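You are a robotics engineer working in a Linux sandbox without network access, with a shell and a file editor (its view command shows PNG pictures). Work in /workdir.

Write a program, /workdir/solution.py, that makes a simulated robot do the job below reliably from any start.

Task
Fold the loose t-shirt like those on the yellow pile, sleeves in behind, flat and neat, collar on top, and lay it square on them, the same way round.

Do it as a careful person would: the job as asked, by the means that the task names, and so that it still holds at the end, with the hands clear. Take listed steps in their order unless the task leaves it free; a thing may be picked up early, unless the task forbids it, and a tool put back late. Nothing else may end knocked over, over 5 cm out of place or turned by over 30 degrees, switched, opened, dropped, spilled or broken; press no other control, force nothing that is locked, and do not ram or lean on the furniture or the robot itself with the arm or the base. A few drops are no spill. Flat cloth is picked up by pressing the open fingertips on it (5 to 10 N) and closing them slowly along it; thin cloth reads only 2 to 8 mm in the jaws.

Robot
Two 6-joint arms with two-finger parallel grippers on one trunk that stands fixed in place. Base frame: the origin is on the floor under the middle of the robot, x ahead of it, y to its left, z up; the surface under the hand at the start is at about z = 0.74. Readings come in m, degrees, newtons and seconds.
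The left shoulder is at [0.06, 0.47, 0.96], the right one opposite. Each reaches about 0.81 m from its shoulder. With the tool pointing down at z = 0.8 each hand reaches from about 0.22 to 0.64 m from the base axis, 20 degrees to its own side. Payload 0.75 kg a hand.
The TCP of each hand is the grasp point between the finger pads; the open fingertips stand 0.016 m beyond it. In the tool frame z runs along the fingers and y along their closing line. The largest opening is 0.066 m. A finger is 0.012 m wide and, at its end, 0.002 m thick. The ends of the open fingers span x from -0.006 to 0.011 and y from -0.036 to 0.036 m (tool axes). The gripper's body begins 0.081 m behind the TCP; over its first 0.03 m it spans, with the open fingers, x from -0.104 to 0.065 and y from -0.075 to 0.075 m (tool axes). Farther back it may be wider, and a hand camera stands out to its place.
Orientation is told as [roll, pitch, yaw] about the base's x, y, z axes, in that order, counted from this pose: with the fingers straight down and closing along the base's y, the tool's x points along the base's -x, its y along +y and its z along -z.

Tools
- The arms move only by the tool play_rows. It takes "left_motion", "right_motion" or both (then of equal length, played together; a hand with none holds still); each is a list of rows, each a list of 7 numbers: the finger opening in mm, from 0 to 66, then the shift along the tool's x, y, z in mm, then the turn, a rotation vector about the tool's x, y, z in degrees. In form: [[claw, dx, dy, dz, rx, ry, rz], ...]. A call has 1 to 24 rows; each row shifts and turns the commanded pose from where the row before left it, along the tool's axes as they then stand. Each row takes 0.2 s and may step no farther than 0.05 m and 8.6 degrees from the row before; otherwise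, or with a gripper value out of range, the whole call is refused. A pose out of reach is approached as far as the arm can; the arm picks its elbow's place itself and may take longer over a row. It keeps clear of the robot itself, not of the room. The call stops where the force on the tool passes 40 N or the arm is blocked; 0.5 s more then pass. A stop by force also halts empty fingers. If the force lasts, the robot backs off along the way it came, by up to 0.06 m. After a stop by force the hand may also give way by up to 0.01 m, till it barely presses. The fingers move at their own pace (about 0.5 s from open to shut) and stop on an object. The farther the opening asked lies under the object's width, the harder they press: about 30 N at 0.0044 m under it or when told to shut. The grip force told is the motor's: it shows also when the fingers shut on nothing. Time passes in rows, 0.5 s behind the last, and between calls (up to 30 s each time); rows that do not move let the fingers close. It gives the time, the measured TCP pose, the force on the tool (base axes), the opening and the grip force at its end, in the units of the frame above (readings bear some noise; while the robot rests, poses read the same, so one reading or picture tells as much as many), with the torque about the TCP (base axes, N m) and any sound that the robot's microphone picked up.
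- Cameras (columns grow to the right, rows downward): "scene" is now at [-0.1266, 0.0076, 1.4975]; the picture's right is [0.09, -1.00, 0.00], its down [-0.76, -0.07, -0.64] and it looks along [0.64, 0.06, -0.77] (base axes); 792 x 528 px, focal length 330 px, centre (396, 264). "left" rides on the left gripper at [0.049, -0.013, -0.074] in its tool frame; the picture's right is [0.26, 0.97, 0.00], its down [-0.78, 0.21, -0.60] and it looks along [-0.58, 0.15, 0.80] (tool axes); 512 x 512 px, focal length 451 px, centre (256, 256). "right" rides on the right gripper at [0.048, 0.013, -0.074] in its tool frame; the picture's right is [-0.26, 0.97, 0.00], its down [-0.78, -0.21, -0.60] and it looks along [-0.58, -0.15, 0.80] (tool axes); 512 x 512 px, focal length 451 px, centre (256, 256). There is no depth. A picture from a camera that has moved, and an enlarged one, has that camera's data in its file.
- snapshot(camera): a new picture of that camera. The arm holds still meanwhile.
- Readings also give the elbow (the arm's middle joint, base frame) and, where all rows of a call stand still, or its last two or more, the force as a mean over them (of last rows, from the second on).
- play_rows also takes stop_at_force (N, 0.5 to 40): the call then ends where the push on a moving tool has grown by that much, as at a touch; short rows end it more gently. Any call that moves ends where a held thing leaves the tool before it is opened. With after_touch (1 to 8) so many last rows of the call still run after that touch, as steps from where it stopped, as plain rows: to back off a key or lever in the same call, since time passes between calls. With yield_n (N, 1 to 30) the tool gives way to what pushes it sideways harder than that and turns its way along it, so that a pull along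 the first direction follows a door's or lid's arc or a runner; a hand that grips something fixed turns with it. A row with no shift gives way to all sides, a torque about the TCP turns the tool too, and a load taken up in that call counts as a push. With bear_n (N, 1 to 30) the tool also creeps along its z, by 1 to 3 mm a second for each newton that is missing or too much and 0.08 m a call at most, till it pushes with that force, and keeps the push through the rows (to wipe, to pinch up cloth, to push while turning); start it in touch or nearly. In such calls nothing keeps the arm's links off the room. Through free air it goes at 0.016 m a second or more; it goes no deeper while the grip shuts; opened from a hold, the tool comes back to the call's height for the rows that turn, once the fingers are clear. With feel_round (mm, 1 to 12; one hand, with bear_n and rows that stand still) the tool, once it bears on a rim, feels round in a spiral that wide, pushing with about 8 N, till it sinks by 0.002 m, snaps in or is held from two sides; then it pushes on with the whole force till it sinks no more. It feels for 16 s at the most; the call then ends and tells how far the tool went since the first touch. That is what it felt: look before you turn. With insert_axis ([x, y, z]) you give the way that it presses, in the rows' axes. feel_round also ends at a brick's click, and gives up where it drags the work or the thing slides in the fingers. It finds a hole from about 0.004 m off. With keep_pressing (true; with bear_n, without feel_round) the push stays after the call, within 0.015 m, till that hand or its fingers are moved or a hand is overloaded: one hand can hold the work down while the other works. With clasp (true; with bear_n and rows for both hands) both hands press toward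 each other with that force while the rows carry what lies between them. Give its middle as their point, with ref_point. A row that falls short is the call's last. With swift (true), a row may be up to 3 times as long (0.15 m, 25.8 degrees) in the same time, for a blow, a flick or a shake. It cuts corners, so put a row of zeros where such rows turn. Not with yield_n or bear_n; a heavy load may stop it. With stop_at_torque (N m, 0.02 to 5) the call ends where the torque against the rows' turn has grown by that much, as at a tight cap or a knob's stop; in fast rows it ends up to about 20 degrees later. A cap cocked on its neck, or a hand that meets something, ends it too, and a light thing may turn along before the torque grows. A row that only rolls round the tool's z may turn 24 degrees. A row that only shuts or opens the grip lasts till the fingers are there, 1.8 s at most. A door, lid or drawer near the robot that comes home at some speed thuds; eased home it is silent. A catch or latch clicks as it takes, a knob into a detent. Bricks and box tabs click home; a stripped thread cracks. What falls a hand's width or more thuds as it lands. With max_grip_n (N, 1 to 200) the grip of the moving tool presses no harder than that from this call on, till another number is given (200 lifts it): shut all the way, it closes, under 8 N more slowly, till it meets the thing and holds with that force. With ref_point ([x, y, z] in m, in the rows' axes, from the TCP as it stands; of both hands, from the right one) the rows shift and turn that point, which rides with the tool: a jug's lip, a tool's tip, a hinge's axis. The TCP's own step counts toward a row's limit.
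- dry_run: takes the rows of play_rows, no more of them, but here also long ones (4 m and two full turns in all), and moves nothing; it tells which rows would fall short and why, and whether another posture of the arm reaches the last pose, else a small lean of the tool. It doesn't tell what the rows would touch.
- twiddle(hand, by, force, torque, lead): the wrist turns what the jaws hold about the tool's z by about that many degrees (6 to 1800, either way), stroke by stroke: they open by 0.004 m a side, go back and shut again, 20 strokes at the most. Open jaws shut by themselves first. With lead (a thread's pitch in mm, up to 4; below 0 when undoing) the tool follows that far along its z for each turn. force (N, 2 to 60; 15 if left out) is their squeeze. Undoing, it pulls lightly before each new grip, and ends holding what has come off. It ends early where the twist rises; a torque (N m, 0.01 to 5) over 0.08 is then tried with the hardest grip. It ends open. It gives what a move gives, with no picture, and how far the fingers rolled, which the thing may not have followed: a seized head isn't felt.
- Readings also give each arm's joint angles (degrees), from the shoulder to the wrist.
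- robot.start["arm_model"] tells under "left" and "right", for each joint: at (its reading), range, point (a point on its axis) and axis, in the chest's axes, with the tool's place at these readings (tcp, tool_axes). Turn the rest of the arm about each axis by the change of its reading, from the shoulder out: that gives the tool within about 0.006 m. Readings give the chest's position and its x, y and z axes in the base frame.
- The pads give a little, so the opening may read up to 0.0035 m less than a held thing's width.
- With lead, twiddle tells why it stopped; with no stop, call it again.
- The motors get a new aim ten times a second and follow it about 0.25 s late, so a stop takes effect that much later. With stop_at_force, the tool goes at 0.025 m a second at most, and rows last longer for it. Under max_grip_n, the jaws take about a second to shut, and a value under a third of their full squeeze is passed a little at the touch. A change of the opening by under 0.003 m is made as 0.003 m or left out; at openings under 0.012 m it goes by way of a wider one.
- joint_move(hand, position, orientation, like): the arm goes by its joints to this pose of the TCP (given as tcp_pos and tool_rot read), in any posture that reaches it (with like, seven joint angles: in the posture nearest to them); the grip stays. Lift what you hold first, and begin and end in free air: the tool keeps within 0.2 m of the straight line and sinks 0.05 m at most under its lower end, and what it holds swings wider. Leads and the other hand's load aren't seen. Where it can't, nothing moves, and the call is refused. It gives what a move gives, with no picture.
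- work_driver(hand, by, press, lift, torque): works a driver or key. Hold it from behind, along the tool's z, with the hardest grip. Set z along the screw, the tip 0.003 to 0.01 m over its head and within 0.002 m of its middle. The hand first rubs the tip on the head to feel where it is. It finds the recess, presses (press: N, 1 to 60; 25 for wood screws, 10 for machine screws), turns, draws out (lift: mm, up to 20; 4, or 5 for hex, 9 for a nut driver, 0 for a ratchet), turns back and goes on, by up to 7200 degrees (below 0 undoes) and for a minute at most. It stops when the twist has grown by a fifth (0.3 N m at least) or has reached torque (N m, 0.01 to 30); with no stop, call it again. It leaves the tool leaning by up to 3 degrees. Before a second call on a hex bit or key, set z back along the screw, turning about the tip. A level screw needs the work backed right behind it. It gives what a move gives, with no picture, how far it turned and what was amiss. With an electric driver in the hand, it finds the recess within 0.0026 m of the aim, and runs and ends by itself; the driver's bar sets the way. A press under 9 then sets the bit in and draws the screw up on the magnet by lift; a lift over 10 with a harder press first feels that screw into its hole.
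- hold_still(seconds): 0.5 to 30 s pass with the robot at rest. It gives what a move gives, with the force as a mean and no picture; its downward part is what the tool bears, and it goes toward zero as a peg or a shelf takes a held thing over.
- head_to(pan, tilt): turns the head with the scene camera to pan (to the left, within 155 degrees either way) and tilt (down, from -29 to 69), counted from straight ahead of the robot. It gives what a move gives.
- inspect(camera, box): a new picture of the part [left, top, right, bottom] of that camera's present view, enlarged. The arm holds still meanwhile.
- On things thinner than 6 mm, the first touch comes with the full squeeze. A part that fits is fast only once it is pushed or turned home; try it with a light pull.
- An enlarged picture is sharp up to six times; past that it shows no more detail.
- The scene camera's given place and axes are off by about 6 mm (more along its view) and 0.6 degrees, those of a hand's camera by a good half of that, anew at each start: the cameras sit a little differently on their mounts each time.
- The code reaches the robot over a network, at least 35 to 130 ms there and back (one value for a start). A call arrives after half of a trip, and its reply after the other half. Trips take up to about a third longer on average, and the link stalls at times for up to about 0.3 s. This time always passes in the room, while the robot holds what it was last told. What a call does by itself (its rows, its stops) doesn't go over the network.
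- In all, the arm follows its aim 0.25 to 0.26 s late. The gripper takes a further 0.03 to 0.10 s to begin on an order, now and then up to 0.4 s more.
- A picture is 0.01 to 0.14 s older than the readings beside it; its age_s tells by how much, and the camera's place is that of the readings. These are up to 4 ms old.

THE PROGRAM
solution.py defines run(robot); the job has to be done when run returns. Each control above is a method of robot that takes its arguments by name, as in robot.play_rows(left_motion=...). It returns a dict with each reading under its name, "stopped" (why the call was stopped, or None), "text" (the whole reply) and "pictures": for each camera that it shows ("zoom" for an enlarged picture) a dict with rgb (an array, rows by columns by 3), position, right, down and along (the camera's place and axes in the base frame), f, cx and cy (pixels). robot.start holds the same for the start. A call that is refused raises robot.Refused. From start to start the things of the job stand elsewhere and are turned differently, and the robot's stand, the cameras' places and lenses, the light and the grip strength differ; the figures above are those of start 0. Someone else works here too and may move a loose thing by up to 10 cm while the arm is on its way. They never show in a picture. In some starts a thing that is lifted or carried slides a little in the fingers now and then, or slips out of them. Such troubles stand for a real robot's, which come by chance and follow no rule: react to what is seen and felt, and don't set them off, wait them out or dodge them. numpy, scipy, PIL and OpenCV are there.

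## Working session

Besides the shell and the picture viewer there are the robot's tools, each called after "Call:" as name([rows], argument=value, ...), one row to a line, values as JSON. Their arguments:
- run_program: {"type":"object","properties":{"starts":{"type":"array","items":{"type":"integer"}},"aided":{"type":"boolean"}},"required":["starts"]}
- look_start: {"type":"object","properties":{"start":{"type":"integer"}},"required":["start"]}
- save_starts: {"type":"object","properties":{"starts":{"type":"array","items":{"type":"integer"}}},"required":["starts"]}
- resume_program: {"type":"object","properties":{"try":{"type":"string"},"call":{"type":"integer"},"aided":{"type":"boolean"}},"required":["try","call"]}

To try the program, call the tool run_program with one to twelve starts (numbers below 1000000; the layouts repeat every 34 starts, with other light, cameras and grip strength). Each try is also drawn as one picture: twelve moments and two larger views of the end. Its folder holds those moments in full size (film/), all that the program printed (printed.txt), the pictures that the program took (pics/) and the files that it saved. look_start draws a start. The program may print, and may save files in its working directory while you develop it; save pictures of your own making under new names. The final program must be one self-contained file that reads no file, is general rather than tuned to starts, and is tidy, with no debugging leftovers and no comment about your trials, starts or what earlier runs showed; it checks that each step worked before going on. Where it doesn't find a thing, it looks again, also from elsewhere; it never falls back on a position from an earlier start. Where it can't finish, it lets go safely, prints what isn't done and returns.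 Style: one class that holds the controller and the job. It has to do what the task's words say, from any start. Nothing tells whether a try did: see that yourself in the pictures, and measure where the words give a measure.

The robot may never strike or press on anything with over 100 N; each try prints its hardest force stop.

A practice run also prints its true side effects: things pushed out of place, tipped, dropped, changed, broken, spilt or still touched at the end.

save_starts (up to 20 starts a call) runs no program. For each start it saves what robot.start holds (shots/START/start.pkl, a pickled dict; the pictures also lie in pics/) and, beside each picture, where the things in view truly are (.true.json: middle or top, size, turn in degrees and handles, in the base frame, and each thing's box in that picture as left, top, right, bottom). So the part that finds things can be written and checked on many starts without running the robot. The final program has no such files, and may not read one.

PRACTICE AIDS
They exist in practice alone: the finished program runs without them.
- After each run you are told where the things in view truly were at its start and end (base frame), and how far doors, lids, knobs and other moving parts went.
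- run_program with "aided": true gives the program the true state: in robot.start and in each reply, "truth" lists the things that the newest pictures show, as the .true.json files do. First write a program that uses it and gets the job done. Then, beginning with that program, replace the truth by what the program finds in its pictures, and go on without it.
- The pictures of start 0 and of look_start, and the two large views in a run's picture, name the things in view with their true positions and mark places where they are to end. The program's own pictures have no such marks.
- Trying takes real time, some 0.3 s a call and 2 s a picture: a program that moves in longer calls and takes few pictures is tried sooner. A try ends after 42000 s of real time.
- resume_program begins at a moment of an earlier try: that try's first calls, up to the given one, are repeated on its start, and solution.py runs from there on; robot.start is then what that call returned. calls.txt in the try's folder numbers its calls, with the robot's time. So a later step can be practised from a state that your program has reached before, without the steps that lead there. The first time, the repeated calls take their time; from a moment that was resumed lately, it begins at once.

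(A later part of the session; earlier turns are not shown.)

View /workdir/view/a.png

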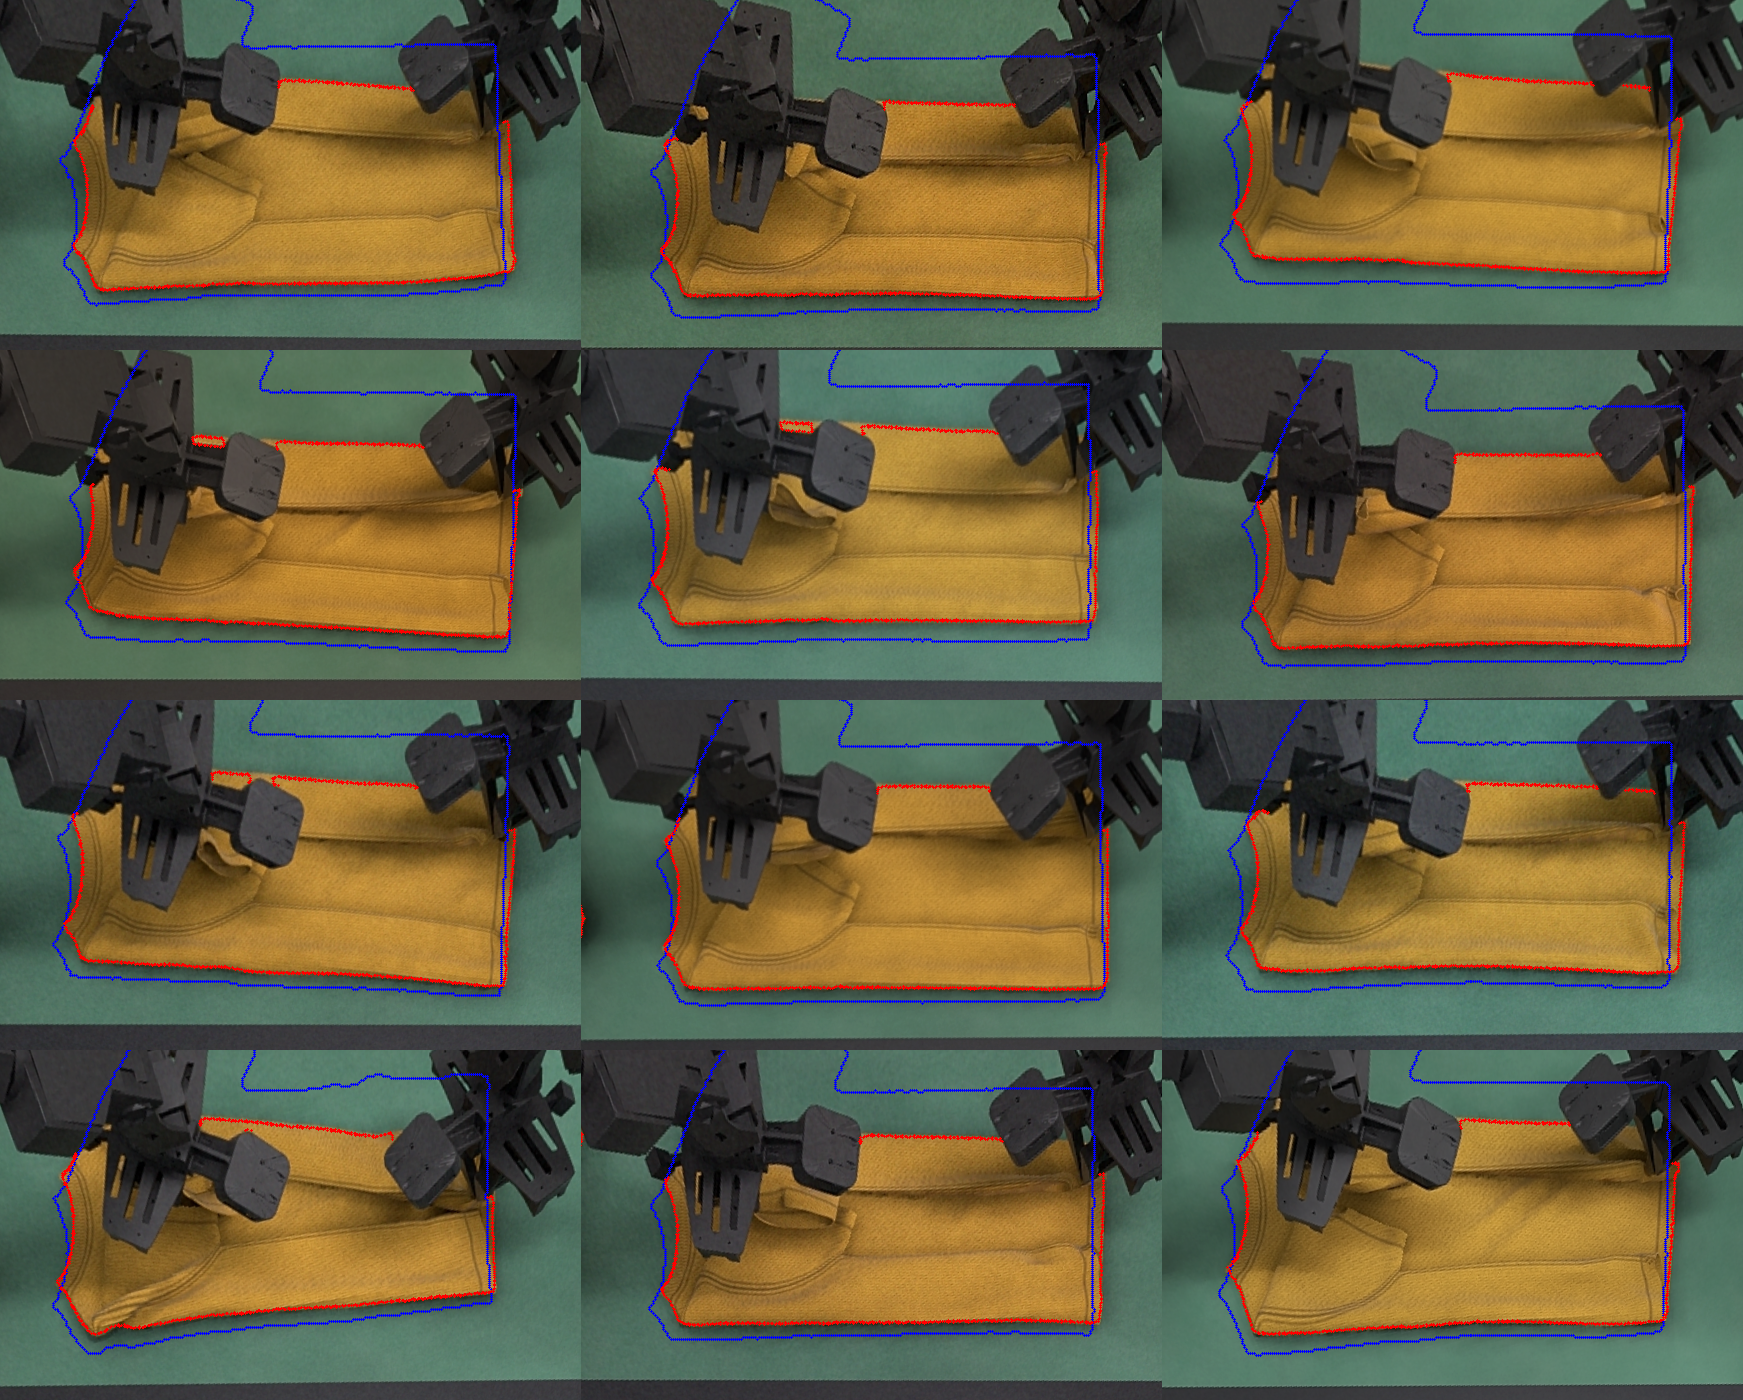

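```bash
cd /workdir/dev; cat rows.py; ls ../runs | tail -15
```

```text
"""rows.py run size starts(comma) name[:index]@x,y,z,r ...  : raw crops, one row a start"""
import glob,pickle,sys,numpy as np,cv2
from show import *
from core import project
run,size=sys.argv[1],int(sys.argv[2]); ims=[];names=[]; cols=len(sys.argv[4:])
if sys.argv[-1].isdigit(): cols=int(sys.argv.pop())
for s in sys.argv[3].split(','):
    fs=sorted(glob.glob(f'/workdir/runs/{run}_start{s}/v*.pkl'),key=lambda f:int(f.split('/')[-1][1:].split('_')[0]))
    for a in sys.argv[4:]:
        n,_,c=a.partition('@'); n,_,i=n.partition(':')
        try: f=[f for f in fs if f.endswith('_'+n+'.pkl')][int(i or 0)]
        except IndexError: ims.append(np.zeros((50,50,3),np.uint8)); names.append(''); continue
        d=pickle.load(open(f,'rb')); p=d['pic']; im=p['rgb']
        if c:
            c=[float(x) for x in c.split(',')]
            if len(c)==1: c=[t for t in d['truth'] if 'loose' in t['name']][0]['centre']+c
            u,v=project(p,c[:3]).astype(int); r=int(c[3]*p['f']/np.linalg.norm(p['position']-c[:3])); im=np.pad(im,((r,r),(r,r),(0,0)))[v:v+2*r,u:u+2*r]
        ims.append(bright(im)); names.append(f"{s} {f.split('/')[-1][:-4]}")
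sheet(ims,names,cols,size,'a.png')
011_start19
011_start8
011_start9
012_start0
012_start1
012_start12
012_start14
012_start16
012_start17
012_start19
012_start2
012_start3
012_start4
012_start8
012_start9
```

```bash
cd /workdir/dev; cat core.py
```

```text
"""Fold the loose t-shirt and lay it on the pile of folded ones."""
from dataclasses import dataclass
from itertools import permutations

import cv2
import numpy as np
from scipy.optimize import least_squares
from scipy.spatial import cKDTree
from scipy.spatial.transform import Rotation

HANDS = ("left", "right")
SIDE = {"left": 1, "right": -1}
SHOULDER = {"left": np.array([0.06, 0.47, 0.96]), "right": np.array([0.06, -0.47, 0.96])}
UP = np.array([0.0, 0.0, 1.0])
DOWNWARD = np.diag([-1.0, 1.0, -1.0])   # tool axes with the fingers straight down
TIP = np.array([0.004, 0.0, 0.016])     # the fingertips' middle, in tool axes
TABLE = 0.741


# Geometry. A frame is (x, y, yaw) on the table; in it, u runs along the yaw and v to its left.

def heading(deg):
    return np.array([np.cos(np.radians(deg)), np.sin(np.radians(deg)), 0.0])


def spin(deg):
    c, s, _ = heading(deg)
    return np.array([[c, -s], [s, c]])


def unit(v):
    return v / np.linalg.norm(v)


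def flat(p, height=0.0):
    return np.array([p[0], p[1], TABLE + height])


def place(frame, u, v, height=0.0):
    return flat(np.asarray(frame[:2]) + spin(frame[2]) @ [u, v], height)


def local(frame, points):
    return (np.asarray(points)[..., :2] - frame[:2]) @ spin(frame[2])


def curve(points, share):
    """A point of the Bezier curve with these control points."""
    while len(points) > 1:
        points = [a + share * (b - a) for a, b in zip(points, points[1:])]
    return points[0]


def veer(frame, length, swing):
    """The frame after it has gone sideways, to its left, along an arc."""
    chord = length * np.sinc(swing / 360) * heading(frame[2] + 90 + swing / 2)
    return frame + chord + swing * UP


def turn(axis, deg):
    return Rotation.from_rotvec(unit(np.asarray(axis, float)) * np.radians(deg)).as_matrix()


def twist(a, b):
    """The rotation vector, in a's axes, that takes orientation a to b."""
    return Rotation.from_matrix(a.T @ b).as_rotvec()


def blend(a, b, share):
    return a @ Rotation.from_rotvec(twist(a, b) * share).as_matrix()


def tool(yaw, lean=0.0):
    """Fingers down, closing across the yaw and leaning so that they point along it."""
    return turn(UP, yaw) @ turn([0, 1, 0], -lean) @ DOWNWARD


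def away(hand, point):
    return unit(flat(point) - flat(SHOULDER[hand]))


def reaches(hand, tip, axes):
    wrist = tip - axes @ TIP - 0.2 * axes[:, 2] - SHOULDER[hand]
    out, up = np.hypot(*wrist[:2]), wrist[2]
    if up > 0.156 * out:
        return np.hypot(out, up) < 0.595
    return out < 0.3 or np.hypot(out - 0.302, up - 0.047) < 0.293


def within_reach(hand, tip, axes):
    """The pose, leaned away from the shoulder as far as it takes to reach it, or else drawn in."""
    hinge = np.cross(tip - SHOULDER[hand], UP)
    while not reaches(hand, tip, axes) and -axes[2, 2] > np.cos(np.radians(57)):
        axes = turn(hinge, 1) @ axes
    tries = (tip - back * away(hand, tip) for back in np.arange(0, 0.15, 0.003))
    return next((t for t in tries if reaches(hand, t, axes)), tip), axes


def level(hand, tip, yaw, least=0):
    """Like leaned, but with both fingertips kept at one height."""
    way = np.sign((tip - SHOULDER[hand]) @ heading(yaw))
    tries = [tool(yaw, way * deg) for deg in range(least, 48)]
    return next((t for t in tries if reaches(hand, tip + 0.014 * away(hand, tip), t)), tries[-1])


# Pictures

def project(pic, points):
    d = np.asarray(points, float) - pic["position"]
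    uv = np.stack([d @ pic["right"], d @ pic["down"]], -1) / (d @ pic["along"])[..., None]
    return pic["f"] * uv + [pic["cx"], pic["cy"]]


def ground(pic, uv, z):
    uv = (np.asarray(uv, float) - [pic["cx"], pic["cy"]]) / pic["f"]
    ray = pic["along"] + uv[..., :1] * pic["right"] + uv[..., 1:] * pic["down"]
    return pic["position"] + ray * (z - pic["position"][2]) / np.minimum(ray[..., 2:], -1e-3)


def colours(rgb):
    """Masks of yellow cloth and of the green table."""
    r, g, b = cv2.split(cv2.GaussianBlur(rgb.astype(np.float32), (0, 0), 1.0) + 1)
    yellow = (b < 0.52 * r) & (b < 0.68 * g) & (g > 0.55 * r) & (g < 0.97 * r)
    green = (g > 1.12 * r) & (g > 0.95 * b)
    lit = np.maximum(r, g)
    bright = np.percentile(lit[yellow | green], 70) if (yellow | green).any() else 255
    return yellow & (lit > 0.4 * bright), green & (lit > 0.25 * bright)


def border(pic, z):
    """Points where cloth meets bare table, on the plane at height z."""
    k = np.ones((3, 3), np.uint8)
    yellow, green = (cv2.morphologyEx(m.astype(np.uint8), cv2.MORPH_OPEN, k, iterations=2)
                     for m in colours(pic["rgb"]))
    v, u = np.nonzero((yellow - cv2.erode(yellow, k)) & cv2.dilate(green, k, iterations=6))
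    points = ground(pic, np.stack([u, v], -1), z)[:, :2]
    return points[np.unique(np.round(points / 0.002), axis=0, return_index=True)[1]]


def outlines(pic, without=None, cell=0.002):
    """The silhouettes of the yellow things on the table, the largest first; a known one can be left out."""
    origin = np.array([0.14, -0.5])
    x, y = np.meshgrid(np.arange(origin[0], 0.9, cell), np.arange(origin[1], 0.8, cell))
    uv = project(pic, np.stack([x, y, np.full_like(x, TABLE)], -1)).astype(np.float32)
    mask = cv2.remap(colours(pic["rgb"])[0].astype(np.float32), uv[..., 0], uv[..., 1], cv2.INTER_LINEAR)
    mask = cv2.morphologyEx((mask > 0.5).astype(np.uint8), cv2.MORPH_CLOSE, np.ones((3, 3), np.uint8))
    if without is not None:
        for thickness in (cv2.FILLED, 5):
            cv2.drawContours(mask, [np.round((without - origin) / cell).astype(np.int32)], 0, 0, thickness)
    found = [c[:, 0] * cell + origin for c in cv2.findContours(mask, cv2.RETR_EXTERNAL, cv2.CHAIN_APPROX_NONE)[0]]
    return sorted((c for c in found if area(c) > 0.015), key=area, reverse=True)


def find_print(pic, centre, z, cell=0.002):
    """The middle of the print on a shirt's front near this place, or None."""
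    steps = np.arange(-0.09, 0.09, cell)
    x, y = np.meshgrid(centre[0] + steps, centre[1] + steps)
    uv = project(pic, np.stack([x, y, np.full_like(x, z)], -1)).astype(np.float32)
    rgb = cv2.remap(pic["rgb"], uv[..., 0], uv[..., 1], cv2.INTER_LINEAR)
    yellow, green = colours(rgb)
    if yellow.mean() < 0.3:
        return None
    ink = ~yellow & ~green & (rgb.max(2) > 0.75 * np.median(rgb.max(2)[yellow]))
    ink = cv2.morphologyEx(ink.astype(np.uint8), cv2.MORPH_OPEN, np.ones((3, 3), np.uint8))
    _, _, stats, middles = cv2.connectedComponentsWithStats(ink)
    sizes = stats[1:, cv2.CC_STAT_AREA] * cell ** 2
    if not len(sizes) or not 0.0005 < sizes.max() < 0.006:
        return None
    return centre[:2] + steps[0] + middles[1 + sizes.argmax()] * cell


def area(outline):
    return cv2.contourArea(outline.astype(np.float32))


def centroid(outline):
    m = cv2.moments(outline.astype(np.float32) * 1000)
    return np.array([m["m10"], m["m01"]]) / m["m00"] / 1000


def distances(points, others):
    return cKDTree(others).query(points)[0]


def measure_shirt(outline):
    """The frame (hem's middle, toward the collar) and the measures of a shirt that lies open."""
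    middle = centroid(outline)
    tree = cKDTree(outline - middle)

    def lopsided(yaw):
        mirrored = ((outline[::3] - middle) @ spin(yaw) * [1, -1]) @ spin(yaw).T
        return np.minimum(tree.query(mirrored)[0], 0.03).mean()

    yaw = min(np.arange(0, 180, 2.0), key=lopsided)
    yaw = min(np.arange(yaw - 2, yaw + 2, 0.25), key=lopsided)
    uv = (outline - middle) @ spin(yaw)
    if uv[np.argmax(np.abs(uv[:, 1])), 0] < 0:
        yaw, uv = yaw - 180, -uv
    hem = np.median(uv[(uv[:, 0] < 0) & (np.abs(uv[:, 1]) < 0.1), 0])
    uv = uv - [hem, 0]
    length = uv[:, 0].max()
    half = np.median(np.abs(uv[np.abs(uv[:, 0] / length - 0.28) < 0.18, 1]))
    cuff = np.mean([uv[np.argmax(s * uv[:, 1] + 0.25 * uv[:, 0])] * [1, s] for s in (1, -1)], 0)
    frame = np.r_[middle + spin(yaw) @ [hem, 0], yaw]
    return frame, dict(outline=uv, length=length, half=half, cuff=cuff, lopsided=lopsided(yaw))


def register(model, points, about, span, swing=6.0, tol=0.004):
    """The shift and the turn about a point that lay the model on the points, and the gaps that are left."""
    tree, seen = cKDTree(model - about), points - about

    def gaps(x):
        return tree.query((seen - x[:2]) @ spin(x[2]))[0]

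    def cost(x):
        return np.minimum(gaps(x), 2 * tol).mean()

    grid = np.arange(-span, span + 1e-6, 0.004)
    starts = (np.array([x, y, a]) for x in grid for y in grid for a in np.arange(-swing, swing + 0.1, 6.0))
    best = min(starts, key=lambda x: cost(x) + 0.01 * np.hypot(*x[:2]))
    steps = np.array([[3, 0, 0], [0, 3, 0], [0, 0, 3000], [2, 2, 0], [2, -2, 0]]) / 1000
    for scale in (1, 0.5, 0.25, 0.12):
        for _ in range(10):
            better = min([best, *(best + scale * steps), *(best - scale * steps)], key=cost)
            if better is best:
                break
            best = better
    return best[:2], best[2], gaps(best)


def fit_line(a, b):
    line = np.array([0.0, np.median(b)])
    for tol in (0.03, 0.015, 0.008, 0.004):
        line = np.polyfit(a, b, 1, w=1 / (1 + ((b - np.polyval(line, a)) / tol) ** 2))
    return line


def fit_corners(outline, yaw):
    """Corners (back left, back right, front right, front left) and yaw of a four-sided outline."""
    middle = centroid(outline)
    for _ in range(2):
        uv = (outline - middle) @ spin(yaw)
        low, high = np.percentile(uv, [4, 96], axis=0)
        n = (2 * uv - low - high) / (high - low)
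        sides = [fit_line(*uv[(s * n[:, 1] > 0.3) & (np.abs(n[:, 0]) < 0.78)].T) for s in (1, -1)]
        ends = [fit_line(*uv[(s * n[:, 0] > 0.3) & (np.abs(n[:, 1]) < 0.7)].T[::-1]) for s in (-1, 1)]
        corners = []
        for side, end in ((sides[0], ends[0]), (sides[1], ends[0]), (sides[1], ends[1]), (sides[0], ends[1])):
            u = (end[0] * side[1] + end[1]) / (1 - end[0] * side[0])
            corners.append(middle + spin(yaw) @ [u, np.polyval(side, u)])
        yaw += np.degrees(np.arctan((sides[0][0] + sides[1][0]) / 2))
    return np.array(corners), yaw


def box_gaps(eye, outline, frame, size):
    """How far the outline's points lie outside the silhouette of a box on the table."""
    length, width, height = size
    foot = np.array([place(frame, u * length, v * width)[:2] for u in (-0.5, 0.5) for v in (-0.5, 0.5)])
    top = eye[:2] + (foot - eye[:2]) * (eye[2] - TABLE) / (eye[2] - TABLE - height)
    points = np.vstack([foot, top])
    hull = points[cv2.convexHull(points.astype(np.float32), returnPoints=False)[:, 0]]
    edges = np.roll(hull, -1, 0) - hull
    normals = edges[:, ::-1] * [1, -1] / np.linalg.norm(edges, axis=1)[:, None]
    return (outline @ normals.T - (hull * normals).sum(1)).max(1)


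def fit_box(eye, outline, size=None, about=0.0):
    """The frame, with a yaw about this one, and the size of the box whose silhouette is the outline."""
    middle = centroid(outline)
    guess = np.array([0.19, 0.17, 0.063] if size is None else size)
    trust = 2.0 if size is None else 30.0
    normals = (np.roll(outline, -5, 0) - np.roll(outline, 5, 0))[:, ::-1] * [1, -1]
    normals *= np.sign(((outline - middle) * normals).sum(1, keepdims=True))
    foot = normals @ unit(eye[:2] - middle) > 0.2 * np.linalg.norm(normals, axis=1)
    weights = np.where(foot, 1.0, 0.3)

    def misfit(x):
        return np.r_[(weights * box_gaps(eye, outline, x[:3] * [1, 1, 300], x[3:]))[::2], (x[3:] - guess) * trust]

    fits = [least_squares(misfit, np.r_[middle, yaw / 300, guess], loss="soft_l1", f_scale=0.003)
            for yaw in (-60, -20, 20, 60)]
    best = min(fits, key=lambda fit: fit.cost)
    (x, y, yaw), size = best.x[:3] * [1, 1, 300], best.x[3:]
    if size[0] < size[1]:
        yaw, size = yaw + 90, size[[1, 0, 2]]
    return np.array([x, y, (yaw - about + 45) % 90 - 45 + about]), size


def mount_error(pic, tip, axes, gap):
    """How far right and down a hand camera sits off its stated place, by where the fingertips show."""
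    r, g, b = cv2.split(cv2.GaussianBlur(pic["rgb"].astype(np.float32), (0, 0), 1.2))
    tint = np.maximum(r, g) - np.minimum(r, b)
    corners = np.array([tip + axes @ [0.007, s * gap / 2, 0.0] for s in (-1, 1)])
    offsets = []
    for uv, way in zip(project(pic, corners), ([0.6, -0.8], [-0.6, -0.8])):
        left, top = np.maximum(uv.astype(int) - 45, 0)
        patch = tint[top:top + 90, left:left + 90]
        if not patch.size:
            return None
        low, middle, high = np.percentile(patch, [2, 45, 80])
        finger = (patch < low + 0.4 * (high - low)).astype(np.uint8)
        finger = np.argwhere(cv2.morphologyEx(finger, cv2.MORPH_OPEN, np.ones((3, 3), np.uint8)))[:, ::-1]
        if len(finger) < 50 or middle < low + 0.6 * (high - low):
            return None
        offsets.append(finger[np.argmax(finger @ way)] + [left, top] - uv)
    if np.linalg.norm(offsets[0] - offsets[1]) > 20 or np.abs(offsets).max() > 43:
        return None
    return -np.mean(offsets, 0) * ((tip - pic["position"]) @ pic["along"]) / pic["f"]
```

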